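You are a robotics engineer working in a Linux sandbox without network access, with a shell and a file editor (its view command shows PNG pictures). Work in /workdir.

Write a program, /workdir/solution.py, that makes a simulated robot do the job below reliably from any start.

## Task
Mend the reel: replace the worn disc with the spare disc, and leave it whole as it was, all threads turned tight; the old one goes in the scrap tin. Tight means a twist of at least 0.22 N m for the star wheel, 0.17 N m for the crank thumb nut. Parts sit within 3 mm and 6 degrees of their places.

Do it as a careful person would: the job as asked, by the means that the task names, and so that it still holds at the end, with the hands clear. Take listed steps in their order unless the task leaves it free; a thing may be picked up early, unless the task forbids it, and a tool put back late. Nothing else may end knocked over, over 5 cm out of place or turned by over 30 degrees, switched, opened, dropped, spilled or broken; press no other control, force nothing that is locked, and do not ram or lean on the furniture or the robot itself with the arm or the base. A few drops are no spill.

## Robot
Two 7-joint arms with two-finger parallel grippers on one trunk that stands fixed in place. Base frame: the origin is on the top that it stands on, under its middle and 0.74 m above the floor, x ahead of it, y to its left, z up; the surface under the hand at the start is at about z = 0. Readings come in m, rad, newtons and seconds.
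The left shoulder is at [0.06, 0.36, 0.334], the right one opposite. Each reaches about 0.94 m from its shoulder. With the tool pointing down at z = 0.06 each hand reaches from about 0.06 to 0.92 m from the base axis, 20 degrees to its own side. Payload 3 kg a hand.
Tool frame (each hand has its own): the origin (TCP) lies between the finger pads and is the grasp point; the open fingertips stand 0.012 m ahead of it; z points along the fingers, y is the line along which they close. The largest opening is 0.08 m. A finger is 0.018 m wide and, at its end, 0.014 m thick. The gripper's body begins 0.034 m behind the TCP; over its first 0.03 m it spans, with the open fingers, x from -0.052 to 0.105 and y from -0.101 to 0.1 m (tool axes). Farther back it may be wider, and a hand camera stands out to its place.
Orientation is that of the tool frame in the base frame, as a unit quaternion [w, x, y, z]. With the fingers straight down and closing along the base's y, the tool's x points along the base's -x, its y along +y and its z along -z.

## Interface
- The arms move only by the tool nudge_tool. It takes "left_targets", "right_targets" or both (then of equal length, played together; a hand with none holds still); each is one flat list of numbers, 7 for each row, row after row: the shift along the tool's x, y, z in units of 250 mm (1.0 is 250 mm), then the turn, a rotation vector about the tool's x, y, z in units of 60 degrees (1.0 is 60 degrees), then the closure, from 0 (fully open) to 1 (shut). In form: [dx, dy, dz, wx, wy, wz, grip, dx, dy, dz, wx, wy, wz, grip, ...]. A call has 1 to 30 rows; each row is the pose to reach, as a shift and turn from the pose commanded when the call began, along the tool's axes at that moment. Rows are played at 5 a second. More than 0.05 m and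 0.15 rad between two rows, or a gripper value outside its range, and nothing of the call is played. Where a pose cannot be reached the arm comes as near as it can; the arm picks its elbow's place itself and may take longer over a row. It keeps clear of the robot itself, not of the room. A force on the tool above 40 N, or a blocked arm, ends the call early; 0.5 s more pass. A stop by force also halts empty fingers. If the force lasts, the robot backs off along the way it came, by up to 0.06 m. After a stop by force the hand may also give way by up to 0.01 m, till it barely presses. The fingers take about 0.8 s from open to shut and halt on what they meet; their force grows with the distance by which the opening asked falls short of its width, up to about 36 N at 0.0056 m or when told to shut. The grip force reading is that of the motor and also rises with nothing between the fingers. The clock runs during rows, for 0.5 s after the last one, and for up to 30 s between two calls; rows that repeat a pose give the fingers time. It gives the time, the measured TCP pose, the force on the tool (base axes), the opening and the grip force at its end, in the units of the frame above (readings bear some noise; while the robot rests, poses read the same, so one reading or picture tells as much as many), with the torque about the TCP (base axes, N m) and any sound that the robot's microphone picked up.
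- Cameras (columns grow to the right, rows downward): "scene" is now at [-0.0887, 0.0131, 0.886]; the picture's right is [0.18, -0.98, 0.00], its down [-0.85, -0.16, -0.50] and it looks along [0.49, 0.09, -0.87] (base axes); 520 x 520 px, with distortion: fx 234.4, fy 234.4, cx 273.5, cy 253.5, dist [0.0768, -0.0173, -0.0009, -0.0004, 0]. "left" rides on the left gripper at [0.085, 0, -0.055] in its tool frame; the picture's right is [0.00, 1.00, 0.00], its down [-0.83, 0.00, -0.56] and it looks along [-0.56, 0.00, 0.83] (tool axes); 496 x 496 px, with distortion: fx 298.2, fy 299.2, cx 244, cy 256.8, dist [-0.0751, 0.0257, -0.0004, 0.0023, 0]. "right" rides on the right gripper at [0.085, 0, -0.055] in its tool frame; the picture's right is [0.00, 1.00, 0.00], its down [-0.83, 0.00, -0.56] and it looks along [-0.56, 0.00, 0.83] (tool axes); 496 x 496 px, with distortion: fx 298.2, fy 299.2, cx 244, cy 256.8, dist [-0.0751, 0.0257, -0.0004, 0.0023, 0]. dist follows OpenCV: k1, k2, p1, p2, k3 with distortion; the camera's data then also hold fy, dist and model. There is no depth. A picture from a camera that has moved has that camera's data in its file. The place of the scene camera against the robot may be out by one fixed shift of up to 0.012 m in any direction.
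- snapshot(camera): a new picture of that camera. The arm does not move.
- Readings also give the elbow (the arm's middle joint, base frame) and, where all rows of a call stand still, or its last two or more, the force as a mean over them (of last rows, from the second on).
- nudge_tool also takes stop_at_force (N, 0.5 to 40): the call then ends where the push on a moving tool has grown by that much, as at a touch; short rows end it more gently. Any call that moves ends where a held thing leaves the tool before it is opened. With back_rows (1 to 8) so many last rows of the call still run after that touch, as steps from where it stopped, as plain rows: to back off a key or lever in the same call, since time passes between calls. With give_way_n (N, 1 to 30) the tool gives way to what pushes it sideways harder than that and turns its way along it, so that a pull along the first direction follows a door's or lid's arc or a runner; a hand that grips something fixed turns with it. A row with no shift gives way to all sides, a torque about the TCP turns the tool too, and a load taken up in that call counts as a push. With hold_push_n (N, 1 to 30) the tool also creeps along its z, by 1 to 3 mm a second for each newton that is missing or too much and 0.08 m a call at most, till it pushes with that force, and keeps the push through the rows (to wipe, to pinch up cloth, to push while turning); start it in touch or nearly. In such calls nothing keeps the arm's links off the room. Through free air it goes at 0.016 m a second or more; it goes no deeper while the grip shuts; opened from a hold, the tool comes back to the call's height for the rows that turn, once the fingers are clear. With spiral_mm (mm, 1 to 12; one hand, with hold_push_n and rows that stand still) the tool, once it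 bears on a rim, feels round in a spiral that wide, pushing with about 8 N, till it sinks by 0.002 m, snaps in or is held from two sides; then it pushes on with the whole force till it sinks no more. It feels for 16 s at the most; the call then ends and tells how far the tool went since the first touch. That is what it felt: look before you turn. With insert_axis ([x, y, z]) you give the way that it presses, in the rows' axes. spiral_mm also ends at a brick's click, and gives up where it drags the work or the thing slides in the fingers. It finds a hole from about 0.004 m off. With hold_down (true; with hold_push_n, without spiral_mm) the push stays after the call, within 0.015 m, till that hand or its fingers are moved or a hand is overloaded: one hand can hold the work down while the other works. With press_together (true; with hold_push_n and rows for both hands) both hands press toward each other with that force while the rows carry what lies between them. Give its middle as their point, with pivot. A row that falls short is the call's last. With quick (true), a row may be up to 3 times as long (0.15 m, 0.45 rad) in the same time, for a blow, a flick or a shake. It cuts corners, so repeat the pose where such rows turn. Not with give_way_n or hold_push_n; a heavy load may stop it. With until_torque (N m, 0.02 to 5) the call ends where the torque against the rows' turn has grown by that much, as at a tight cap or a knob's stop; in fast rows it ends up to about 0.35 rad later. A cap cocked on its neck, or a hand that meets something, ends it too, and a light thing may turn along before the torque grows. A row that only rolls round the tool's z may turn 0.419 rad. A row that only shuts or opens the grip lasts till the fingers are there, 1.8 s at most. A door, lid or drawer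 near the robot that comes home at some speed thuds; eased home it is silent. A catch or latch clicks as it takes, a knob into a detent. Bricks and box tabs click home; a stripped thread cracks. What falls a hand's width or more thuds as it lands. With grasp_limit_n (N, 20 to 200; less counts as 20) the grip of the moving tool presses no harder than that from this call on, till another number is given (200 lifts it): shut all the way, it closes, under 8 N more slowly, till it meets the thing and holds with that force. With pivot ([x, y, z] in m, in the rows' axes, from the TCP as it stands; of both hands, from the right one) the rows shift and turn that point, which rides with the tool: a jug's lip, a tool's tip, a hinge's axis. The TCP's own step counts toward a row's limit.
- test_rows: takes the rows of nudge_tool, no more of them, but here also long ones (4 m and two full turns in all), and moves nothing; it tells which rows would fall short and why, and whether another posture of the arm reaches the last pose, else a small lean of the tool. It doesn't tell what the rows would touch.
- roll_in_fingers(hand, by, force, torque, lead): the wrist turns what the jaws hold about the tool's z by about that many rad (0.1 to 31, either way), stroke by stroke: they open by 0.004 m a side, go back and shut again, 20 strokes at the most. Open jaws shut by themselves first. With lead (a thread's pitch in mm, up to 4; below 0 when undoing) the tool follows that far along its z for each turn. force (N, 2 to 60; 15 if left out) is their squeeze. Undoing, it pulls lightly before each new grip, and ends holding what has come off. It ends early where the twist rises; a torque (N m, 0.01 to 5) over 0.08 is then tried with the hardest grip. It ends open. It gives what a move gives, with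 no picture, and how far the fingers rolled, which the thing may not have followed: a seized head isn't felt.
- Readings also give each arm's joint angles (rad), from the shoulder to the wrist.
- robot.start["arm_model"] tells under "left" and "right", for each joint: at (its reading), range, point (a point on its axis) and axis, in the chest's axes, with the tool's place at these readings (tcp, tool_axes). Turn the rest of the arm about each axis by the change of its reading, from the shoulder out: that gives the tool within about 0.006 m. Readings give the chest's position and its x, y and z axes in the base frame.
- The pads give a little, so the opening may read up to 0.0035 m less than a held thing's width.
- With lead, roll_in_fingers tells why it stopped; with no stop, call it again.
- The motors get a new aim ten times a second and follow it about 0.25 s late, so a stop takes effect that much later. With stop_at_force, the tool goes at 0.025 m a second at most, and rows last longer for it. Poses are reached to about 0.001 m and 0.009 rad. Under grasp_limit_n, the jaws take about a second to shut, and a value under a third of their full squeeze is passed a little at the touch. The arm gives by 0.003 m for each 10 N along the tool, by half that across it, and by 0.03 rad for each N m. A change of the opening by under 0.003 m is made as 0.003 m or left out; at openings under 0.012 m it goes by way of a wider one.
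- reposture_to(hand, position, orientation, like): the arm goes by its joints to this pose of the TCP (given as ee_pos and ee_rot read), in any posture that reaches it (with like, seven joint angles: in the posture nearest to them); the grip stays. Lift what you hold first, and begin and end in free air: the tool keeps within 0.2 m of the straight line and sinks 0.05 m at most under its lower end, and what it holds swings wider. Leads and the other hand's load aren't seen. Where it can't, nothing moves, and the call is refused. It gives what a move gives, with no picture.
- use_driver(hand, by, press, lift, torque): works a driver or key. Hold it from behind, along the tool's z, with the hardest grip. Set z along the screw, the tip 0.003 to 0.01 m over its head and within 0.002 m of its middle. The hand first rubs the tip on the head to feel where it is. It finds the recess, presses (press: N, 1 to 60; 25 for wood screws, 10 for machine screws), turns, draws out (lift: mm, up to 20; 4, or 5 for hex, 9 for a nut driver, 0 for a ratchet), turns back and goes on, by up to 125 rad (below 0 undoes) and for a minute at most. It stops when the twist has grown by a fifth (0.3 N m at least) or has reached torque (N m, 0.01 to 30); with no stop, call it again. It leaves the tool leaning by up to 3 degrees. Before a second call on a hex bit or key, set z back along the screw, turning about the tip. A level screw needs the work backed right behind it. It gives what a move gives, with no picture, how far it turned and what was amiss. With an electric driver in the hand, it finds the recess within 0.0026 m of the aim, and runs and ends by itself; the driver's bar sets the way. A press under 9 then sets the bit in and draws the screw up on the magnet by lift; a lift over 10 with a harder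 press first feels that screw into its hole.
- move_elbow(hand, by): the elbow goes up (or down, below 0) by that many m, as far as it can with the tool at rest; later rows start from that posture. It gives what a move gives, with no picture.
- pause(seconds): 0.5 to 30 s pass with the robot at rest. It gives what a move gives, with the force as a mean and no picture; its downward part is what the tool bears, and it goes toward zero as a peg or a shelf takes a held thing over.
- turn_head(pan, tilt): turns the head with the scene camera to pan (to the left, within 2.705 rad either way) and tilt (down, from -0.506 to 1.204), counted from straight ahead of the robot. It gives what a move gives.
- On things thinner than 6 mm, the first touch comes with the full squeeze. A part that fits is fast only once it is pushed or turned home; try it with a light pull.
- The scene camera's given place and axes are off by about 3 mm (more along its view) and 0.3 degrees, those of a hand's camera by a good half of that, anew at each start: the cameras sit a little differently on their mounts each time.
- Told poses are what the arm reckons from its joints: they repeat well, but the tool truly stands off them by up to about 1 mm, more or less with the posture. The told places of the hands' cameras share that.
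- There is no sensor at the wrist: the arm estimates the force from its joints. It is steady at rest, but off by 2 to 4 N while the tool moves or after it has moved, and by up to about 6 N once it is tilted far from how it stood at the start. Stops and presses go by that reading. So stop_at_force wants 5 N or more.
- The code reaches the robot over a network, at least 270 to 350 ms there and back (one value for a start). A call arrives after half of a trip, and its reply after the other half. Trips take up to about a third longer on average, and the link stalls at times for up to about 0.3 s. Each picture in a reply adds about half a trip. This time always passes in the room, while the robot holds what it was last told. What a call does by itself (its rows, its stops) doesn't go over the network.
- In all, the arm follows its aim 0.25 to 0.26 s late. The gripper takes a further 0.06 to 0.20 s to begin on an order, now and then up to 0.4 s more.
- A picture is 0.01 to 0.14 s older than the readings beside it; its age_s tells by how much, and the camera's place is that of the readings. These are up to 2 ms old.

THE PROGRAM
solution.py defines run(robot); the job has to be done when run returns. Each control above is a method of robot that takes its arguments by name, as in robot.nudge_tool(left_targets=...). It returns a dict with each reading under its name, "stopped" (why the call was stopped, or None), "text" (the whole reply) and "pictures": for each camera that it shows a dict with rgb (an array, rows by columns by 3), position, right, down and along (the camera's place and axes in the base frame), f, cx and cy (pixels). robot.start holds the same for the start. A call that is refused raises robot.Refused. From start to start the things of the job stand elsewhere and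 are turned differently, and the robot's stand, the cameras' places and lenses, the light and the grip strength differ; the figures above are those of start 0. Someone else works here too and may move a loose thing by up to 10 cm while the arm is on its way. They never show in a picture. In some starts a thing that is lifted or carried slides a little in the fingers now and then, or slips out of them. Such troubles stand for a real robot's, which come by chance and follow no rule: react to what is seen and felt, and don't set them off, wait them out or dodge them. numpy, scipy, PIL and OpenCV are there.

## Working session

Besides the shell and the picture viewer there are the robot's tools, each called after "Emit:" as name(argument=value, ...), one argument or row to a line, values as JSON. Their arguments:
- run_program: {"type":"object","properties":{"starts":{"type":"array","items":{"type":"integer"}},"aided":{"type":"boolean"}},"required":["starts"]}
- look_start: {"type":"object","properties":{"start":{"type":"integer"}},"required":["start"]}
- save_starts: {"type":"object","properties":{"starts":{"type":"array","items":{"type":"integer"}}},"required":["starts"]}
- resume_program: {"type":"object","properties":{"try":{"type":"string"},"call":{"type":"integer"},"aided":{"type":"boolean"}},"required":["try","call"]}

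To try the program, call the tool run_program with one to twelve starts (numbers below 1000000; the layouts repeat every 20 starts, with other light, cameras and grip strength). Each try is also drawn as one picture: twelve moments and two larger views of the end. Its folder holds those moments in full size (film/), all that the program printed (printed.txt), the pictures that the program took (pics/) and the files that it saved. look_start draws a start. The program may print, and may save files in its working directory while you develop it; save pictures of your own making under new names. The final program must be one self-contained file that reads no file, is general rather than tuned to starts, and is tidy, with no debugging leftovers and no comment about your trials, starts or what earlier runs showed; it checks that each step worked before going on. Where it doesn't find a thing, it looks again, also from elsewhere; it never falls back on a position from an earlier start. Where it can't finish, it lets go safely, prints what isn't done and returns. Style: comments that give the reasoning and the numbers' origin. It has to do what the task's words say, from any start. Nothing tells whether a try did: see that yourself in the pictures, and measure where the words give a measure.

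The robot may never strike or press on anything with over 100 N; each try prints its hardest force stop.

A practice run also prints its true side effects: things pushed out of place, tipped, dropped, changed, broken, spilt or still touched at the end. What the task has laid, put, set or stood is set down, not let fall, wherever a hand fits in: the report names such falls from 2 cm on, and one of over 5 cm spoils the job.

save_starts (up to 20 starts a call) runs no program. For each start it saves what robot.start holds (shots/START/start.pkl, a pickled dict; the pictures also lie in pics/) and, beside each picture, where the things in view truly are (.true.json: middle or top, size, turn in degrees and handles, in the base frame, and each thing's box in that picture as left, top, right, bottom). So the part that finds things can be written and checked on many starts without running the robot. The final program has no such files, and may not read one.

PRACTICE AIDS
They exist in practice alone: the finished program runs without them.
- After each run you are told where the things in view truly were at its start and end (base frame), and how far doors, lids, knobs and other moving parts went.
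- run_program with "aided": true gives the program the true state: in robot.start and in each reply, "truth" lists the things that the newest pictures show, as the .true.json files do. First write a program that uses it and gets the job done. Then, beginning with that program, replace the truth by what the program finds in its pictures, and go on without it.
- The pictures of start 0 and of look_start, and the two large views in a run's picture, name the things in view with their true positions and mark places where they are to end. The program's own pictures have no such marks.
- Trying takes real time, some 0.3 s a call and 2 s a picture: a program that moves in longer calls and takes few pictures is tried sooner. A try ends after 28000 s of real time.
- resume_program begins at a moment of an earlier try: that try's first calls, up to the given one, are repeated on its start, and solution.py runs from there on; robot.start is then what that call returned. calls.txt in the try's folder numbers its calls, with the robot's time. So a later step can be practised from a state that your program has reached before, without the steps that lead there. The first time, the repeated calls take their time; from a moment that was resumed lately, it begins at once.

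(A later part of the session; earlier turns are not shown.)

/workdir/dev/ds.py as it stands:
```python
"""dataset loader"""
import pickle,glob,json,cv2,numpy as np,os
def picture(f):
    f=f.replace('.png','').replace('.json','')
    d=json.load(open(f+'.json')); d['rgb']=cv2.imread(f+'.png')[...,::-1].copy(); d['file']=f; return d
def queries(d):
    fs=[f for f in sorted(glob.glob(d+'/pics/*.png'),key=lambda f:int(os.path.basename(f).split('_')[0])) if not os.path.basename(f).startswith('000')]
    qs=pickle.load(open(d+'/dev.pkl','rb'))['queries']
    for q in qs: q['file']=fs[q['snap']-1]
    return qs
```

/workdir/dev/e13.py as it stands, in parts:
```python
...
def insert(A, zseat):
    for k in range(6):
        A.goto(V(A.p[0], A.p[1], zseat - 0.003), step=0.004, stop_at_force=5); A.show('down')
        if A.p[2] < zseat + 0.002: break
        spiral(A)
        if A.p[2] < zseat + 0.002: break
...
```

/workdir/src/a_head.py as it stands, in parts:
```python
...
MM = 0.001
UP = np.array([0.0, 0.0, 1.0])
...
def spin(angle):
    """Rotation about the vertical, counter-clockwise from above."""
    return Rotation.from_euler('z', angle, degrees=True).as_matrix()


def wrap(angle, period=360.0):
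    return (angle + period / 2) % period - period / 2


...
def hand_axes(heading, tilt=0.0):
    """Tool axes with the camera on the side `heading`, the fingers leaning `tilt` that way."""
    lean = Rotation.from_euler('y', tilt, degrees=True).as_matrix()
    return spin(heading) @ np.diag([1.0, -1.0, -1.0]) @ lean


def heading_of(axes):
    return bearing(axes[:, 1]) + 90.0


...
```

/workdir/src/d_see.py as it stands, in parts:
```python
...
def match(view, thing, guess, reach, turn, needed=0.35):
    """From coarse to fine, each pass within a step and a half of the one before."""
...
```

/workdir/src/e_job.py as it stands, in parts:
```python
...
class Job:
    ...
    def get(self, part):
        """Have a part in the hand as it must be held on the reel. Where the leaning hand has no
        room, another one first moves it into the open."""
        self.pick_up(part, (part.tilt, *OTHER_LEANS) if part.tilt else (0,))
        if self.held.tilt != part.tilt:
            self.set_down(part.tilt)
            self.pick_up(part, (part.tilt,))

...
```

```bash
cd /workdir && sed -n '/STEP 14 fit star/,/STEP 15/p' data/031_start41/trace.txt | cut -c1-150 | grep -v can_reach; cat > /tmp/q.py <<'EOF'
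import sys; sys.path.insert(0,'/workdir/dev')
from ds import *
for q in queries('/workdir/data/031_start41'):
    if 60<=q['snap']<=68: print(q['snap'],q['thing'],{n:(t.get('centre'),t.get('foot_top_z'),t['yaw'],t.get('tilt')) for n,t in q['truth'].items() if n in('star wheel','reel crank')},q['file'][-16:])
EOF
python /tmp/q.py
```

```text
STEP 14 fit star wheel c440 t948 sp2 shaft [550.38   1.75]
441 t950 pick_up/go_over/rise/move p 550.2 1.5 340.3 h -0.2 F -1.7 -1.1 -0.1 Tz -0.01 w 32.2 ff 0.0 q 0.60 0.18 0.04 1.82 -0.01 1.15 -2.49  
442 t956 get/pick_up/go_over/swing/swing p 562.1 -197.2 340.0 h 140.4 F 1.3 -0.8 1.8 Tz 0.04 w 32.2 ff 0.0 q 0.46 -0.07 -0.14 2.12 -0.01 1.08 1.01  
444 t958 fit/get/pick_up/jaws p 562.1 -197.1 339.9 h 140.4 F 1.3 -0.8 1.8 Tz 0.03 w 76.0 ff 0.0  
445 t960 fit/get/pick_up/move p 562.2 -197.6 63.5 h 140.4 F 0.9 -0.9 -0.3 Tz 0.05 w 76.0 ff 0.1  
446 fit/get/pick_up/sight/look snapshot 59
    find star wheel snap 59 score 0.36 moved [-0.1  0.6] 0.0 err [ 0.4 -0.7  0. ] -0.6 tilt 0
447 t962 fit/get/pick_up/steer p 561.7 -197.1 48.3 h 140.4 F 0.6 -2.3 -1.4 Tz 0.11 w 76.0 ff 0.0  
448 t965 fit/get/pick_up/feel p 562.0 -196.8 13.0 h 140.4 F 0.7 -1.1 -0.4 Tz 0.24 w 76.0 ff 0.0  
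449 fit/get/pick_up/sight/look snapshot 60
    find star wheel snap 60 score 0.40 moved [ 1.5 -0.7] 0.3 err [ 1.9 -1.4  0. ] -0.3 tilt 0
450 t968 get/pick_up/close_on/jaws p 562.1 -196.7 13.1 h 140.4 F 0.8 -1.0 -0.3 Tz 0.25 w 45.5 ff 34.3  
451 fit/get/pick_up/off_in_grip/look snapshot 61
    find star wheel snap 61 score 0.41 moved [ 0.9 -0.8] 0.0 err [ 1.4 -0.7  0. ] 0.4 tilt 0
452 t970 fit/get/pick_up/move p 562.0 -196.9 53.8 h 140.4 F -0.8 -0.7 -0.1 Tz 0.14 w 45.5 ff 34.1  
453 t972 go_to_reel/go_over/rise/move p 561.4 -197.4 340.1 h 140.4 F 1.4 -1.7 -0.5 Tz 0.03 w 45.5 ff 35.4 q 0.43 -0.07 -0.12 2.13 -0.00 1.08 1.01  
454 t978 offer/go_to_reel/go_over/swing/swing p 551.4 -2.8 339.6 h 9.4 F -0.6 -2.2 1.2 Tz 0.04 w 45.5 ff 35.1 q 0.57 0.17 0.06 1.83 -0.01 1.14 -2.67  
456 t981 fit/start_thread/offer/move p 551.4 -2.2 203.0 h 9.3 F -0.3 -0.8 -1.0 Tz 0.09 w 45.5 ff 34.9  
457 fit/start_thread/offer/off_in_grip/look snapshot 62
    find star wheel snap 62 score 0.52 moved [-0.4 -0.5] -0.3 err [-0.5 -0.5 -0.1] -0.0 tilt 0
458 t984 start_thread/slide_on/lower/feel p 551.9 -2.5 174.2 h 9.3 F -1.3 -0.6 2.0 Tz 0.11 w 45.5 ff 35.1 l changed by as much as was asked; the comma
459 t986 start_thread/slide_on/lower/feel p 552.0 -2.4 174.2 h 9.3 F -1.2 -0.4 2.1 Tz 0.06 w 45.5 ff 34.4 l changed by as much as was asked; the comma
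460 t993 fit/start_thread/slide_on/spiral p 551.1 -2.6 169.9 h 9.3 F -0.9 0.4 1.8 Tz 0.04 w 45.5 ff 34.7 2 (right hand): it sank and bears again, or i
461 t994 start_thread/slide_on/lower/feel p 551.1 -2.6 169.9 h 9.3 F -1.2 0.0 1.8 Tz 0.03 w 45.5 ff 34.9 l changed by as much as was asked; the comman
462 t995 fit/start_thread/move p 551.1 -2.6 169.9 h 9.3 F -1.6 -0.6 4.0 Tz 0.03 w 45.4 ff 34.3  
463 t1002 fit/start_thread/turn p 552.2 5.9 169.2 h 153.3 F -2.7 -0.3 3.0 Tz 0.08 w 45.4 ff 34.5  
464 t1003 fit/start_thread/comes_away p 552.2 5.9 169.3 h 153.3 F 2.3 2.1 -6.2 Tz 0.05 w 45.4 ff 34.5  
465 t1004 fit/start_thread/comes_away p 552.2 5.9 169.3 h 153.4 F -0.5 0.2 -0.5 Tz 0.02 w 45.4 ff 34.8  
466 t1008 fit/tighten/roll_back/regrip p 550.8 -2.7 169.2 h 9.3 F 0.2 -1.2 0.5 Tz 0.0 w 76.5 ff 0.0  
467 t1010 roll_back/regrip/close_on/jaws p 550.6 -2.4 169.6 h 9.3 F 0.2 -1.5 1.1 Tz 0.04 w 45.5 ff 34.7  
468 t1018 fit/tighten/turn p 552.7 5.5 168.8 h 153.3 F 1.6 -0.5 -0.7 Tz -0.08 w 45.5 ff 34.6  
469 t1022 fit/tighten/roll_back/regrip p 550.8 -2.3 169.2 h 9.5 F 0.3 0.5 -0.3 Tz 0.18 w 76.5 ff 0.1  
470 t1024 roll_back/regrip/close_on/jaws p 550.9 -2.4 169.1 h 9.5 F 0.5 0.4 -0.2 Tz 0.19 w 45.5 ff 34.5  
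471 t1030 fit/tighten/turn p 552.6 5.5 168.4 h 153.0 F 3.7 -0.5 0.1 Tz 0.06 w 45.5 ff 34.2  
472 t1034 fit/tighten/roll_back/regrip p 550.8 -2.7 167.9 h 9.5 F 0.3 -2.2 0.3 Tz 0.15 w 76.5 ff 0.1  
473 t1036 roll_back/regrip/close_on/jaws p 550.8 -2.4 168.1 h 9.5 F 0.0 -2.6 0.4 Tz 0.18 w 45.5 ff 34.6  
474 t1042 fit/tighten/turn p 552.8 5.4 167.4 h 153.2 F 1.7 -0.7 -0.6 Tz 0.02 w 45.5 ff 34.4  
475 t1046 fit/tighten/roll_back/regrip p 550.7 -1.9 167.8 h 9.3 F -0.2 -0.8 -0.1 Tz -0.02 w 76.5 ff 0.0  
476 t1049 roll_back/regrip/close_on/jaws p 550.6 -2.4 167.6 h 9.1 F -0.1 -1.0 0.2 Tz 0.02 w 45.5 ff 34.3  
477 t1057 fit/tighten/turn p 550.1 6.1 166.9 h 190.1 F 0.0 -2.5 0.8 Tz 0.14 w 45.5 ff 34.9 topped in row 24 (right hand): the torque grew by the amoun
478 t1060 fit/tighten/roll_back/regrip p 548.3 -2.4 167.0 h -26.3 F 0.1 0.1 1.0 Tz 0.07 w 76.5 ff 0.0  
479 t1062 roll_back/regrip/close_on/jaws p 548.2 -2.1 167.0 h -26.0 F -0.1 -0.2 1.2 Tz 0.08 w 45.5 ff 34.8  
480 t1063 fit/tighten/turn p 547.9 -1.6 166.8 h -32.2 F -1.5 -1.4 -0.3 Tz 0.08 w 45.5 ff 34.5  
481 t1064 fit/tighten/turn p 547.5 -1.3 166.7 h -37.9 F -1.6 -2.6 -1.0 Tz 0.1 w 45.5 ff 34.7  
482 t1065 fit/tighten/turn p 547.2 -1.1 166.8 h -44.2 F -1.2 -1.8 -0.3 Tz 0.0 w 45.5 ff 34.0  
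483 t1066 fit/tighten/turn p 546.9 -0.7 166.8 h -50.2 F -1.7 0.5 0.5 Tz -0.03 w 45.5 ff 34.9  
484 t1067 fit/tighten/turn p 546.8 -0.6 166.8 h -55.9 F -0.3 -1.6 1.0 Tz 0.03 w 45.5 ff 34.5  
485 t1068 fit/tighten/turn p 546.5 -0.1 166.8 h -62.1 F 2.1 0.7 0.0 Tz 0.11 w 45.5 ff 35.1  
486 t1069 fit/tighten/turn p 546.4 0.7 166.5 h -68.1 F 2.9 1.0 1.0 Tz -0.01 w 45.5 ff 35.1  
487 t1070 fit/tighten/turn p 546.2 1.1 166.5 h -74.2 F 3.5 0.8 0.4 Tz 0.09 w 45.5 ff 35.1  
488 t1072 fit/tighten/turn p 546.1 1.5 166.7 h -80.0 F 3.8 1.2 0.6 Tz 0.12 w 45.5 ff 35.0  
489 t1073 fit/tighten/turn p 546.0 1.9 166.7 h -86.3 F 3.5 0.4 1.2 Tz 0.07 w 45.5 ff 34.8  
490 t1074 fit/tighten/turn p 546.3 2.2 166.7 h 267.7 F 3.9 0.1 0.1 Tz 0.12 w 45.5 ff 35.0  
491 t1075 fit/tighten/turn p 546.3 2.6 166.6 h 261.9 F 4.0 -0.4 -0.3 Tz 0.03 w 45.5 ff 34.3  
492 t1076 fit/tighten/turn p 546.4 3.3 166.6 h 255.6 F 4.4 0.6 0.6 Tz 0.05 w 45.5 ff 34.5  
493 t1077 fit/tighten/turn p 546.5 3.7 166.6 h 249.6 F 4.1 -0.3 1.0 Tz 0.1 w 45.5 ff 34.9  
494 t1078 fit/tighten/turn p 546.5 3.9 166.6 h 243.8 F 3.9 0.5 0.4 Tz 0.11 w 45.5 ff 34.6  
495 t1079 fit/tighten/turn p 546.8 4.3 166.6 h 237.7 F 3.8 0.3 0.5 Tz 0.13 w 45.5 ff 34.4  
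496 t1080 fit/tighten/turn p 547.1 4.7 166.5 h 231.8 F 3.7 0.9 0.7 Tz 0.29 w 45.5 ff 34.1  
497 t1081 fit/tighten/turn p 547.2 4.8 166.5 h 229.8 F 3.1 0.3 1.1 Tz 0.26 w 45.5 ff 34.5  
498 t1082 fit/tighten/turn p 547.3 4.9 166.5 h 227.8 F 3.2 0.3 1.2 Tz 0.25 w 45.5 ff 34.6  
499 t1083 fit/tighten/turn p 547.4 5.0 166.5 h 225.8 F 2.6 0.7 0.6 Tz 0.24 w 45.5 ff 34.8  
500 t1084 fit/tighten/turn p 547.5 5.1 166.5 h 223.8 F 2.6 0.8 0.3 Tz 0.17 w 45.5 ff 34.6  
501 t1086 fit/tighten/turn p 547.6 5.2 166.5 h 221.8 F 2.7 0.7 1.0 Tz 0.16 w 45.5 ff 33.9  
502 t1087 fit/tighten/turn p 547.8 5.3 166.4 h 219.7 F 1.4 -2.1 0.7 Tz 0.1 w 45.5 ff 34.7  
503 t1088 fit/tighten/turn p 548.2 5.5 166.4 h 213.6 F 2.6 -1.1 0.3 Tz 0.12 w 45.4 ff 34.3  
504 t1089 fit/tighten/turn p 548.5 6.0 166.5 h 208.0 F 3.1 -2.2 0.5 Tz 0.11 w 45.5 ff 34.7  
505 t1090 fit/tighten/turn p 549.0 6.2 166.4 h 201.6 F 3.8 -2.0 0.8 Tz 0.21 w 45.4 ff 34.1  
506 t1091 fit/tighten/turn p 549.2 5.9 166.2 h 199.9 F 3.6 -1.1 0.8 Tz 0.24 w 45.4 ff 34.4  
507 t1092 fit/tighten/turn p 549.3 6.0 166.2 h 197.8 F 3.7 -1.3 1.2 Tz 0.23 w 45.4 ff 34.5  
508 t1093 fit/tighten/turn p 549.5 6.0 166.2 h 195.7 F 3.7 -2.2 1.5 Tz 0.24 w 45.4 ff 34.5  
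509 t1094 fit/tighten/turn p 549.7 6.1 166.2 h 193.7 F 4.0 -2.8 1.6 Tz 0.11 w 45.4 ff 34.2  
510 t1095 fit/tighten/turn p 549.8 6.1 166.4 h 191.7 F 3.1 -3.0 1.4 Tz 0.18 w 45.4 ff 34.5  
511 t1096 fit/tighten/turn p 549.9 6.1 166.4 h 189.9 F 2.5 -2.7 1.1 Tz 0.21 w 45.4 ff 34.8  
512 t1098 fit/tighten/turn p 550.1 6.1 166.4 h 187.8 F 2.1 -2.6 1.0 Tz 0.16 w 45.4 ff 34.8  
513 t1099 fit/tighten/turn p 550.3 6.1 166.4 h 185.7 F 2.3 -2.3 0.9 Tz 0.21 w 45.4 ff 34.6  
514 t1100 fit/tighten/turn p 550.4 6.1 166.5 h 183.9 F 2.8 -2.9 0.7 Tz 0.2 w 45.4 ff 34.1  
515 t1101 fit/tighten/turn p 550.6 6.1 166.5 h 181.9 F 0.6 -3.1 0.7 Tz 0.12 w 45.4 ff 34.3  
516 t1102 fit/tighten/turn p 550.7 6.1 166.5 h 179.9 F 0.9 -4.1 0.5 Tz 0.16 w 45.4 ff 34.4  
517 t1103 fit/tighten/turn p 551.1 6.3 166.3 h 173.8 F 0.0 -4.1 0.6 Tz 0.03 w 45.4 ff 34.5  
518 t1104 fit/tighten/turn p 551.5 6.2 166.3 h 168.0 F 0.1 -4.9 0.5 Tz 0.16 w 45.4 ff 34.7  
519 t1105 fit/tighten/turn p 552.0 5.9 166.2 h 162.1 F -0.1 -3.1 0.0 Tz 0.16 w 45.4 ff 34.7  
520 t1106 fit/tighten/turn p 552.5 5.7 166.2 h 155.6 F 0.8 -3.4 -0.6 Tz 0.19 w 45.4 ff 34.2  
521 t1107 fit/tighten/turn p 552.8 5.6 166.4 h 153.8 F -0.1 -3.4 -0.2 Tz 0.21 w 45.4 ff 34.6  
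522 t1108 fit/tighten/turn p 552.9 5.6 166.3 h 151.8 F 1.0 -3.1 -0.4 Tz 0.22 w 45.4 ff 34.9  
523 t1109 fit/tighten/turn p 553.0 5.5 166.3 h 149.7 F 0.5 -3.3 -0.1 Tz 0.18 w 45.4 ff 34.7  
524 t1110 fit/tighten/turn p 553.2 5.4 166.3 h 147.8 F -0.4 -3.6 -1.2 Tz 0.2 w 45.4 ff 34.4  
525 t1112 fit/tighten/turn p 553.3 5.3 166.3 h 145.9 F -0.2 -3.3 -0.3 Tz 0.29 w 45.4 ff 34.3  
526 t1113 fit/tighten/turn p 553.2 5.1 166.4 h 143.9 F -0.1 -3.0 -0.4 Tz 0.26 w 45.4 ff 34.3  
527 t1114 fit/tighten/turn p 553.3 5.0 166.4 h 141.9 F 0.6 -3.1 -0.1 Tz 0.27 w 45.4 ff 34.4  
528 t1115 fit/tighten/turn p 553.4 4.9 166.4 h 140.0 F 0.4 -3.7 0.0 Tz 0.24 w 45.4 ff 34.7  
529 t1116 fit/tighten/turn p 553.5 4.8 166.4 h 138.1 F 0.1 -3.6 0.0 Tz 0.17 w 45.4 ff 34.4  
530 t1117 fit/tighten/turn p 553.6 4.7 166.4 h 136.0 F 0.3 -3.6 0.0 Tz 0.19 w 45.4 ff 34.5  
531 t1118 fit/tighten/turn p 553.7 4.6 166.4 h 133.8 F 0.2 -3.9 0.4 Tz 0.15 w 45.4 ff 34.1  
532 t1119 fit/tighten/turn p 553.7 4.7 166.1 h 132.0 F -0.8 -3.6 0.0 Tz 0.16 w 45.4 ff 34.7  
533 t1120 fit/tighten/turn p 554.0 4.3 166.1 h 126.0 F -2.8 -3.6 0.3 Tz 0.13 w 45.4 ff 34.1  
534 t1121 fit/tighten/turn p 554.4 3.9 166.0 h 119.7 F -4.5 -4.4 1.1 Tz 0.23 w 45.4 ff 34.2  
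535 t1122 fit/tighten/turn p 554.5 3.7 166.0 h 117.9 F -0.3 -3.6 0.2 Tz 0.18 w 45.4 ff 33.9  
536 t1126 fit/tighten/roll_back/regrip p 548.8 -1.4 166.8 h -26.0 F 0.2 0.3 0.2 Tz 0.07 w 76.5 ff 0.0  
537 t1128 roll_back/regrip/close_on/jaws p 548.6 -2.0 166.5 h -26.1 F -4.2 -3.7 1.9 Tz 0.06 w 45.5 ff 34.6  
538 t1129 fit/tighten/turn p 548.5 -1.9 166.5 h -28.1 F -2.4 -3.4 0.6 Tz 0.01 w 45.5 ff 34.4  
539 t1130 fit/tighten/turn p 548.3 -1.9 166.4 h -30.1 F -2.6 -3.6 1.0 Tz -0.04 w 45.5 ff 34.3  
540 t1131 fit/tighten/turn p 547.8 -1.6 166.4 h -35.9 F -3.6 -4.7 2.1 Tz -0.06 w 45.5 ff 34.5  
541 t1132 fit/tighten/turn p 547.4 -1.3 166.4 h -41.9 F -3.4 -3.5 1.9 Tz -0.1 w 45.5 ff 34.7  
542 t1134 fit/tighten/turn p 547.3 -0.8 166.1 h -48.0 F -2.3 -4.4 2.1 Tz 0.03 w 45.5 ff 34.5  
543 t1135 fit/tighten/turn p 547.0 -0.5 166.1 h -54.3 F -2.1 -3.9 1.7 Tz 0.0 w 45.5 ff 34.8  
544 t1136 fit/tighten/turn p 546.8 -0.2 166.3 h -60.0 F -2.3 -3.3 3.3 Tz 0.14 w 45.5 ff 34.6  
545 t1137 fit/tighten/turn p 546.6 0.2 166.3 h -66.0 F -1.1 -2.8 1.7 Tz 0.1 w 45.5 ff 34.9  
546 t1138 fit/tighten/turn p 546.3 0.5 166.4 h -71.9 F -0.5 -2.8 1.4 Tz 0.14 w 45.5 ff 34.7  
547 t1139 fit/tighten/turn p 546.2 1.0 166.4 h -78.2 F -1.8 -3.3 1.7 Tz 0.17 w 45.5 ff 35.0  
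548 t1140 fit/tighten/turn p 546.3 1.2 166.3 h -79.9 F -1.8 -4.0 2.2 Tz 0.17 w 45.5 ff 35.1  
549 t1141 fit/tighten/turn p 546.3 1.4 166.3 h -82.3 F -2.2 -3.5 1.7 Tz 0.17 w 45.5 ff 34.5  
550 t1142 fit/tighten/turn p 546.3 1.5 166.3 h -84.2 F -3.3 -4.1 2.6 Tz 0.19 w 45.5 ff 35.0  
551 t1143 fit/tighten/turn p 546.2 1.7 166.3 h -86.2 F -2.5 -4.2 1.2 Tz 0.24 w 45.5 ff 34.3  
552 t1144 fit/tighten/turn p 546.0 1.7 166.4 h -88.1 F -1.3 -4.5 0.2 Tz 0.26 w 45.5 ff 34.4  
553 t1145 fit/tighten/turn p 546.0 1.9 166.3 h 270.0 F -0.5 -4.0 0.1 Tz 0.18 w 45.5 ff 34.7  
554 t1146 fit/tighten/turn p 546.0 2.1 166.3 h 267.9 F -0.2 -4.1 -0.1 Tz 0.24 w 45.5 ff 34.4  
555 t1148 fit/tighten/turn p 546.1 2.2 166.3 h 265.9 F -0.1 -3.7 0.4 Tz 0.19 w 45.5 ff 34.6  
556 t1148 fit/tighten/turn p 546.2 2.3 166.3 h 264.1 F 0.3 -3.4 0.5 Tz 0.11 w 45.5 ff 34.6  
557 t1150 fit/tighten/turn p 546.2 2.5 166.3 h 261.9 F -0.2 -3.3 0.9 Tz 0.07 w 45.5 ff 34.6  
558 t1151 fit/tighten/turn p 546.4 3.0 166.2 h 255.9 F -2.1 -7.3 0.5 Tz -0.1 w 45.5 ff 34.7  
559 t1152 fit/tighten/turn p 546.5 3.5 166.2 h 250.0 F -1.2 -5.3 0.3 Tz -0.01 w 45.5 ff 34.5  
560 t1153 fit/tighten/turn p 546.7 3.6 166.2 h 244.0 F -2.6 -6.4 -0.2 Tz 0.0 w 45.5 ff 34.1  
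561 t1154 fit/tighten/turn p 546.9 4.0 166.1 h 238.0 F -3.7 -6.9 -0.8 Tz 0.02 w 45.5 ff 33.9  
562 t1155 fit/tighten/turn p 547.1 4.5 166.0 h 231.6 F -3.1 -8.0 0.7 Tz 0.0 w 45.5 ff 34.7  
563 t1156 fit/tighten/turn p 547.4 4.8 166.0 h 225.9 F -2.7 -6.9 0.2 Tz -0.01 w 45.5 ff 34.2  
564 t1157 fit/tighten/turn p 547.6 5.1 166.1 h 219.9 F -3.2 -7.2 0.9 Tz -0.02 w 45.5 ff 34.1  
565 t1158 fit/tighten/turn p 548.0 5.4 166.0 h 214.0 F -2.8 -8.0 1.0 Tz 0.03 w 45.5 ff 34.0  
566 t1159 fit/tighten/turn p 548.7 5.7 166.0 h 207.8 F -3.6 -8.1 1.5 Tz 0.19 w 45.5 ff 34.4  
567 t1160 fit/tighten/turn p 548.8 5.8 166.0 h 205.8 F -3.2 -8.2 1.4 Tz 0.2 w 45.5 ff 34.5  
568 t1162 fit/tighten/turn p 548.9 5.8 166.0 h 204.0 F -3.5 -8.7 1.6 Tz 0.25 w 45.5 ff 34.2  
569 t1163 fit/tighten/turn p 549.1 5.9 166.0 h 202.1 F -3.0 -8.4 1.4 Tz 0.2 w 45.5 ff 34.1  
570 t1164 fit/tighten/turn p 549.2 5.9 166.0 h 200.0 F -3.3 -8.1 1.3 Tz 0.22 w 45.5 ff 34.4  
571 t1165 fit/tighten/turn p 549.2 6.0 166.1 h 197.9 F -3.2 -7.2 1.4 Tz 0.26 w 45.5 ff 34.1  
572 t1166 fit/tighten/turn p 549.3 6.0 166.1 h 195.9 F -3.1 -7.1 0.6 Tz 0.23 w 45.4 ff 34.4  
573 t1167 fit/tighten/turn p 549.5 6.1 166.1 h 193.8 F -3.1 -7.1 0.4 Tz 0.22 w 45.4 ff 34.1  
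574 t1168 fit/tighten/turn p 549.6 6.1 166.1 h 191.9 F -2.7 -6.7 0.8 Tz 0.27 w 45.4 ff 34.2  
575 t1169 fit/tighten/turn p 549.6 6.0 165.9 h 190.0 F -1.6 -7.1 0.9 Tz 0.34 w 45.4 ff 34.6  
576 t1170 fit/tighten/turn p 549.7 6.1 165.9 h 188.1 F -2.8 -7.4 -0.2 Tz 0.37 w 45.4 ff 34.0  
577 t1171 fit/tighten/turn p 549.9 6.1 165.8 h 185.7 F -2.5 -6.8 -0.2 Tz 0.38 w 45.4 ff 34.7  
578 t1173 fit/let_go/jaws p 549.9 6.1 165.9 h 185.8 F -0.3 -0.9 -0.3 Tz 0.34 w 76.5 ff 0.0  
579 t1177 fit/feel p 551.1 8.0 221.3 h 185.8 F -0.4 -2.2 -0.4 Tz 0.17 w 76.5 ff 0.1  
580 fit/sight_on_shaft/look snapshot 63
    find star wheel snap 63 score 0.38 moved [2.8 0. ] -0.9 err [ 3.  -0.1 -3. ] -1.1 tilt 0
STEP 15 fit crank c580 t1177 sp3 shaft [550.36   1.9 ]
60 star wheel {'reel crank': ([0.487, -0.144, 0.019], [0.0, 0.038], -160.0, 0), 'star wheel': ([0.561, -0.2, 0.006], [0.0, 0.011], -21.0, 0)} cs/507_right.png
61 star wheel {'reel crank': ([0.487, -0.144, 0.019], [0.0, 0.038], -160.0, 0), 'star wheel': ([0.561, -0.201, 0.006], [0.0, 0.011], -22.0, 0)} cs/509_right.png
62 star wheel {'reel crank': ([0.487, -0.144, 0.019], [0.0, 0.038], -160.0, 0), 'star wheel': ([0.548, 0.001, 0.196], [0.19, 0.201], -153.0, 0)} cs/515_right.png
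63 star wheel {'reel crank': ([0.487, -0.144, 0.019], [0.0, 0.038], -160.0, 0), 'star wheel': ([0.549, 0.0, 0.157], [0.152, 0.163], -120.0, 0)} cs/641_right.png
64 crank {'reel crank': ([0.487, -0.144, 0.019], [0.0, 0.038], -160.0, 0), 'star wheel': ([0.549, 0.0, 0.157], [0.152, 0.163], -120.0, 0)} cs/648_right.png
65 crank {'reel crank': ([0.487, -0.144, 0.019], [0.0, 0.038], -160.0, 0), 'star wheel': ([0.549, 0.0, 0.157], [0.152, 0.163], -120.0, 0)} cs/651_right.png
66 crank {'reel crank': ([0.488, -0.145, 0.019], [0.0, 0.038], -160.0, 0), 'star wheel': ([0.549, 0.0, 0.157], [0.152, 0.163], -120.0, 0)} cs/653_right.png
67 crank {'reel crank': ([0.561, 0.002, 0.206], [0.187, 0.225], 0.0, 0), 'star wheel': ([0.549, 0.0, 0.157], [0.152, 0.163], -120.0, 0)} cs/659_right.png
68 scrap tin {'reel crank': ([0.668, 0.054, 0.355], [0.31, 0.4], 0.0, 33), 'star wheel': ([0.549, 0.0, 0.157], [0.152, 0.163], -120.0, 0)} cs/681_right.png
68 thumb nut {'reel crank': ([0.668, 0.054, 0.355], [0.31, 0.4], 0.0, 33), 'star wheel': ([0.549, 0.0, 0.157], [0.152, 0.163], -120.0, 0)} cs/681_right.png
```

```bash
cd /workdir && cat > dev/tq.py <<'EOF'
import re,glob,sys,numpy as np
def rows(f):
    for l in open(f):
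        m=re.match(r'(\d+) t(\d+) (\S+) p (\S+) (\S+) (\S+) h (\S+) F (\S+) (\S+) (\S+) Tz (\S+) w (\S+) ff (\S+)(.*)',l)
        if m: yield dict(n=int(m[1]),t=int(m[2]),who=m[3],p=np.array([float(m[i]) for i in(4,5,6)]),h=float(m[7]),F=np.array([float(m[i]) for i in(8,9,10)]),T=float(m[11]),w=float(m[12]),ff=float(m[13]),rest=m[14])
if __name__=='__main__':
  rest=[]
  for f in sorted(glob.glob('/workdir/data/*/trace.txt')+glob.glob('/workdir/runs/028*/trace.txt')+glob.glob('/workdir/runs/028*/*/trace.txt')):
    R=list(rows(f)); turn=0
    for i,r in enumerate(R[1:],1):
        a=R[i-1]
        if r['who'].endswith('/turn') and ('tighten' in r['who'] or 'start_thread' in r['who']): turn+=(a['h']-r['h']+5)%360-5
        if 'tighten' in a['who'] and 'let_go' in r['who']:
            print(f.split('/')[3],'nut ' if a['w']<30 else 'star','turn %.0f'%turn,'last',[x['T'] for x in R[i-9:i]],'open',r['T'],'drop %.2f'%(a['T']-r['T']),'dh %.1f'%(r['h']-a['h']),'z',a['p'][2]); turn=0
        if r['who'].endswith('jaws') and 'tighten' not in a['who'] and 'close_on' not in r['who']: rest.append(r['T']-a['T'])
  print(len(rest),np.std(rest),np.abs(rest).max())
EOF
python dev/tq.py
```

```text
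029_start18 star turn 2179 last [-0.06, -0.03, -0.07, -0.04, 0.07, -0.03, -0.06, 0.54, 0.78] open 0.01 drop 0.77 dh -0.1 z 163.0
029_start18 nut  turn 1937 last [-0.11, 0.0, -0.01, -0.03, -0.1, 0.06, 0.22, 0.21, 0.27] open -0.01 drop 0.28 dh -0.6 z 184.3
029_start29 star turn 2179 last [-0.1, -0.07, -0.08, -0.15, -0.16, -0.07, -0.12, 0.69, 0.78] open -0.06 drop 0.84 dh -1.5 z 163.4
029_start29 nut  turn 1938 last [-0.1, -0.15, -0.04, -0.01, 0.14, 0.04, 0.2, 0.26, 0.3] open -0.03 drop 0.33 dh -0.8 z 184.4
029_start34 star turn 2180 last [0.02, -0.03, -0.05, 0.11, 0.01, 0.08, 0.04, 0.63, 0.65] open -0.16 drop 0.81 dh -0.1 z 163.7
029_start34 nut  turn 1938 last [0.13, 0.11, -0.06, 0.03, 0.11, 0.26, 0.36, 0.41, 0.55] open 0.26 drop 0.29 dh -0.7 z 184.3
029_start7 star turn 2182 last [-0.07, -0.18, -0.04, 0.0, 0.03, 0.06, -0.03, 0.8, 0.73] open -0.12 drop 0.85 dh -1.5 z 163.4
029_start7 nut  turn 1928 last [-0.19, -0.05, -0.04, -0.03, -0.14, -0.04, -0.1, -0.05, -0.14] open -0.07 drop -0.07 dh 0.0 z 183.6
029_start7 nut  turn 25 last [0.01, 0.22, 0.17, 0.24, 0.27, 0.23, 0.27, 0.27, 0.32] open 0.05 drop 0.27 dh -0.1 z 184.4
031_start40 star turn 2178 last [0.11, 0.17, -0.01, 0.07, -0.03, -0.1, 0.01, 0.57, 0.66] open 0.09 drop 0.57 dh -1.2 z 163.2
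031_start40 nut  turn 1934 last [0.12, -0.05, 0.02, -0.04, 0.0, -0.04, 0.15, 0.4, 0.38] open 0.06 drop 0.32 dh -0.1 z 184.3
031_start41 star turn 1408 last [0.2, 0.22, 0.26, 0.23, 0.22, 0.27, 0.34, 0.37, 0.38] open 0.34 drop 0.04 dh 0.1 z 165.8
031_start55 star turn 2181 last [-0.24, -0.15, 0.01, 0.08, 0.08, 0.02, 0.03, 0.83, 0.82] open -0.02 drop 0.84 dh -1.6 z 163.6
031_start55 nut  turn 1937 last [-0.02, -0.08, -0.13, -0.15, 0.0, 0.06, 0.27, 0.29, 0.34] open 0.15 drop 0.19 dh -0.6 z 184.0
028_start1 star turn 2186 last [0.09, 0.17, 0.01, 0.08, 0.05, 0.23, 0.06, 0.84, 0.7] open 0.06 drop 0.64 dh -0.1 z 163.3
028_start1 nut  turn 1954 last [0.49, 0.34, 0.2, 0.3, 0.52, 0.05, 0.01, 0.48, 0.48] open 0.03 drop 0.45 dh -0.6 z 184.6
028_start15 star turn 2187 last [0.13, 0.14, 0.26, 0.27, 0.26, 0.23, 0.2, 0.75, 0.88] open 0.23 drop 0.65 dh -0.1 z 162.9
028_start15 nut  turn 1929 last [0.21, 0.18, 0.13, 0.14, 0.17, 0.24, 0.32, 0.38, 0.45] open 0.26 drop 0.19 dh -0.3 z 184.7
028_start5 star turn 2189 last [-0.23, -0.12, -0.11, 0.14, 0.23, 0.24, 0.24, 0.31, 0.43] open -0.17 drop 0.60 dh -0.1 z 162.8
028_start5 nut  turn 1930 last [-0.23, -0.25, -0.13, -0.17, -0.24, -0.1, -0.15, 0.2, 0.23] open -0.14 drop 0.37 dh -0.2 z 184.5
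310 0.03506914531570134 0.23000000000000004
```

```bash
cd /workdir && grep -B7 'TROUBLE a part slipped' data/0*/trace.txt runs/028*/trace.txt 2>/dev/null | cut -c1-170 | grep -v can_reach; grep -h -B3 'left the tool' data/029*/trace.txt runs/028*/trace.txt | cut -c1-150; cat > /tmp/q.py <<'EOF'
from vlib import *
np.set_printoptions(suppress=True)
for d in sorted(glob.glob('/workdir/data/0*')):
  last=None
  for q in queries(d):
    if q['held'] and q['snap']!=last:
        last=q['snap']; n,a,tw,tilt=q['held']; N={'thumb nut':'crank thumb nut','crank':'reel crank','sleeve':'spacer sleeve','cover':'drag cover'}.get(n,n); t=q['truth'].get(N)
        if not t: continue
        p,ax,o=q['hand']; h={'thumb nut':8,'crank':19,'star wheel':5.5,'sleeve':8,'cover':18,'pressure plate':8}.get(n,4.5)*MM
        up=hand_axes(0,tilt).T@UP; fw=hand_axes(0,tilt).T@spin(tw)@[{'crank':0.0125,'star wheel':0.00235}.get(n,0),0,0]
        e=(ax.T@(np.array(t['centre'])-p)-(a+h*up+fw))*1e3
        if np.linalg.norm(e[[0,2]])>1.8: print(d[-10:],q['snap'],n,'tool',e.round(1),'z %.0f'%(p[2]*1e3),'tilt',t.get('tilt'),'yaw',t['yaw'],round(wrap(heading_of(ax)+tw)))
EOF
cd dev; PYTHONPATH=. python /tmp/q.py; grep -h -o 'close_on/jaws.* ff [0-9.]*' ../data/031_start55/trace.txt | head -3; for d in ../data/*; do echo $d $(grep -h 'close_on/jaws' $d/trace.txt | head -1 | grep -o 'ff [0-9.]*'); done
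```

```text
data/031_start41/trace.txt-354 fit/get/pick_up/sight/look snapshot 38
data/031_start41/trace.txt-    find pressure plate snap 38 score 0.67 moved [0.1 0.4] 0.0 err [-0.  -0.9  0. ] -0.0 tilt 0
data/031_start41/trace.txt-355 t790 get/pick_up/close_on/jaws p 541.4 -302.7 16.0 h 129.9 F -1.9 -0.5 1.4 Tz -0.05 w 44.0 ff 35.0  
data/031_start41/trace.txt-356 fit/get/pick_up/off_in_grip/look snapshot 39
data/031_start41/trace.txt-    find pressure plate snap 39 score 0.65 moved [-0.5 -0.2] 0.0 err [ 0.6 -1.3  0. ] -0.0 tilt 0
data/031_start41/trace.txt-357 t792 fit/get/pick_up/move p 541.6 -303.0 56.3 h 129.9 F -0.9 0.2 -0.1 Tz -0.02 w 44.0 ff 34.8  
data/031_start41/trace.txt-358 t794 go_to_reel/go_over/rise/move p 540.6 -303.4 185.3 h 129.6 F -1.0 1.3 -0.1 Tz -0.11 w 0.0 ff 14.2 q -0.10 0.34 0.02 2.04 0.53 1.40 0.53
data/031_start41/trace.txt:TROUBLE a part slipped out of the fingers
--
data/031_start41/trace.txt-645 take_stock/search/look_down/look_from/look snapshot 77
data/031_start41/trace.txt-    anywhere scrap tin snap 77 [0.25, 0.25, 0.25] [ 0.16 -0.36] true [0.703 0.055 0.   ]
data/031_start41/trace.txt-646 t1331 look_down/look_from/go_over/swing/swing p 554.2 -259.7 386.3 h 150.1 F -0.6 -0.2 -1.3 Tz 0.1 w 21.3 ff 34.1 q 0.08 0.15 -0.02 1.72 0.
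data/031_start41/trace.txt-648 take_stock/search/look_down/look_from/look snapshot 78
data/031_start41/trace.txt-    anywhere scrap tin snap 78 [0.38, 0.26, 0.25] [-0.04 -0.42] true [0.703 0.055 0.   ]
data/031_start41/trace.txt-649 t1341 look_down/look_from/go_over/swing/swing p 347.4 7.8 385.6 h 226.8 F -1.5 2.0 -0.9 Tz 0.28 w 0.0 ff 24.2 q 0.83 0.11 0.06 1.76 0.04 1.
data/031_start41/trace.txt:TROUBLE a part slipped out of the fingers
151 <module>/remove/grip_on_reel/look snapshot 11
152 t282 remove/grip_on_reel/<genexpr>/feel p 301.8 149.8 175.0 h -89.8 F 0.2 1.2 1.5 Tz 0.07 w 36.0 ff 0.1  
153 t284 remove/grip_on_reel/close_on/jaws p 301.7 149.7 175.0 h -89.8 F 0.2 1.3 1.7 Tz 0.08 w 21.6 ff 43.3  
154 t286 remove/lift_off/feel p 302.3 149.7 203.8 h -89.8 F 0.9 0.7 0.3 Tz -0.14 w 0.0 ff 33.5 stopped in row 8 (right hand): the held thing left the 
--
369 t782 get/pick_up/close_on/jaws p 539.6 -361.0 16.5 h 69.9 F -0.9 1.1 1.4 Tz 0.06 w 44.1 ff 33.8  
370 fit/get/pick_up/off_in_grip/look snapshot 49
371 t784 fit/get/pick_up/move p 539.7 -361.1 55.9 h 69.9 F -2.4 1.4 1.1 Tz -0.01 w 44.1 ff 34.3  
372 t786 go_to_reel/go_over/rise/move p 538.5 -361.0 221.8 h 69.6 F -2.9 0.2 2.2 Tz 0.09 w 2.9 ff 0.1 q -0.18 -0.02 -0.02 2.48 1.08 0.90 0.93 stopped 
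--
336 fit/get/pick_up/sight/look snapshot 41
337 t722 get/pick_up/close_on/jaws p 641.8 -200.8 16.1 h 150.3 F -2.8 0.6 1.1 Tz -0.1 w 44.7 ff 41.3  
338 fit/get/pick_up/off_in_grip/look snapshot 42
339 t724 fit/get/pick_up/move p 641.8 -200.7 56.3 h 150.3 F -2.1 1.6 0.0 Tz 0.03 w 24.9 ff 0.2 stopped in row 2 (right hand): the held thing left the 
close_on/jaws p 550.0 1.5 183.7 h -36.3 F -1.8 -1.8 1.6 Tz -0.1 w 23.9 ff 40.0
close_on/jaws p 549.8 1.8 184.3 h -36.1 F -1.0 -0.3 -0.9 Tz -0.09 w 23.6 ff 40.0
close_on/jaws p 550.2 1.6 184.3 h -36.3 F -0.2 0.2 0.9 Tz -0.01 w 24.1 ff 39.7
../data/029_start18 ff 31.7
../data/029_start29 ff 42.7
../data/029_start34 ff 36.8
../data/029_start7 ff 36.6
../data/031_start40 ff 41.3
../data/031_start41 ff 34.8
../data/031_start45
../data/031_start55 ff 40.0Traceback (most recent call last):
  File "/tmp/q.py", line 1, in <module>
    from vlib import *
  File "/workdir/dev/vlib.py", line 2, in <module>
    from ds import *
  File "/workdir/dev/ds.py", line 2, in <module>
    import pickle,glob,json,cv2,numpy as np,os
ModuleNotFoundError: No module named 'cv2'
```

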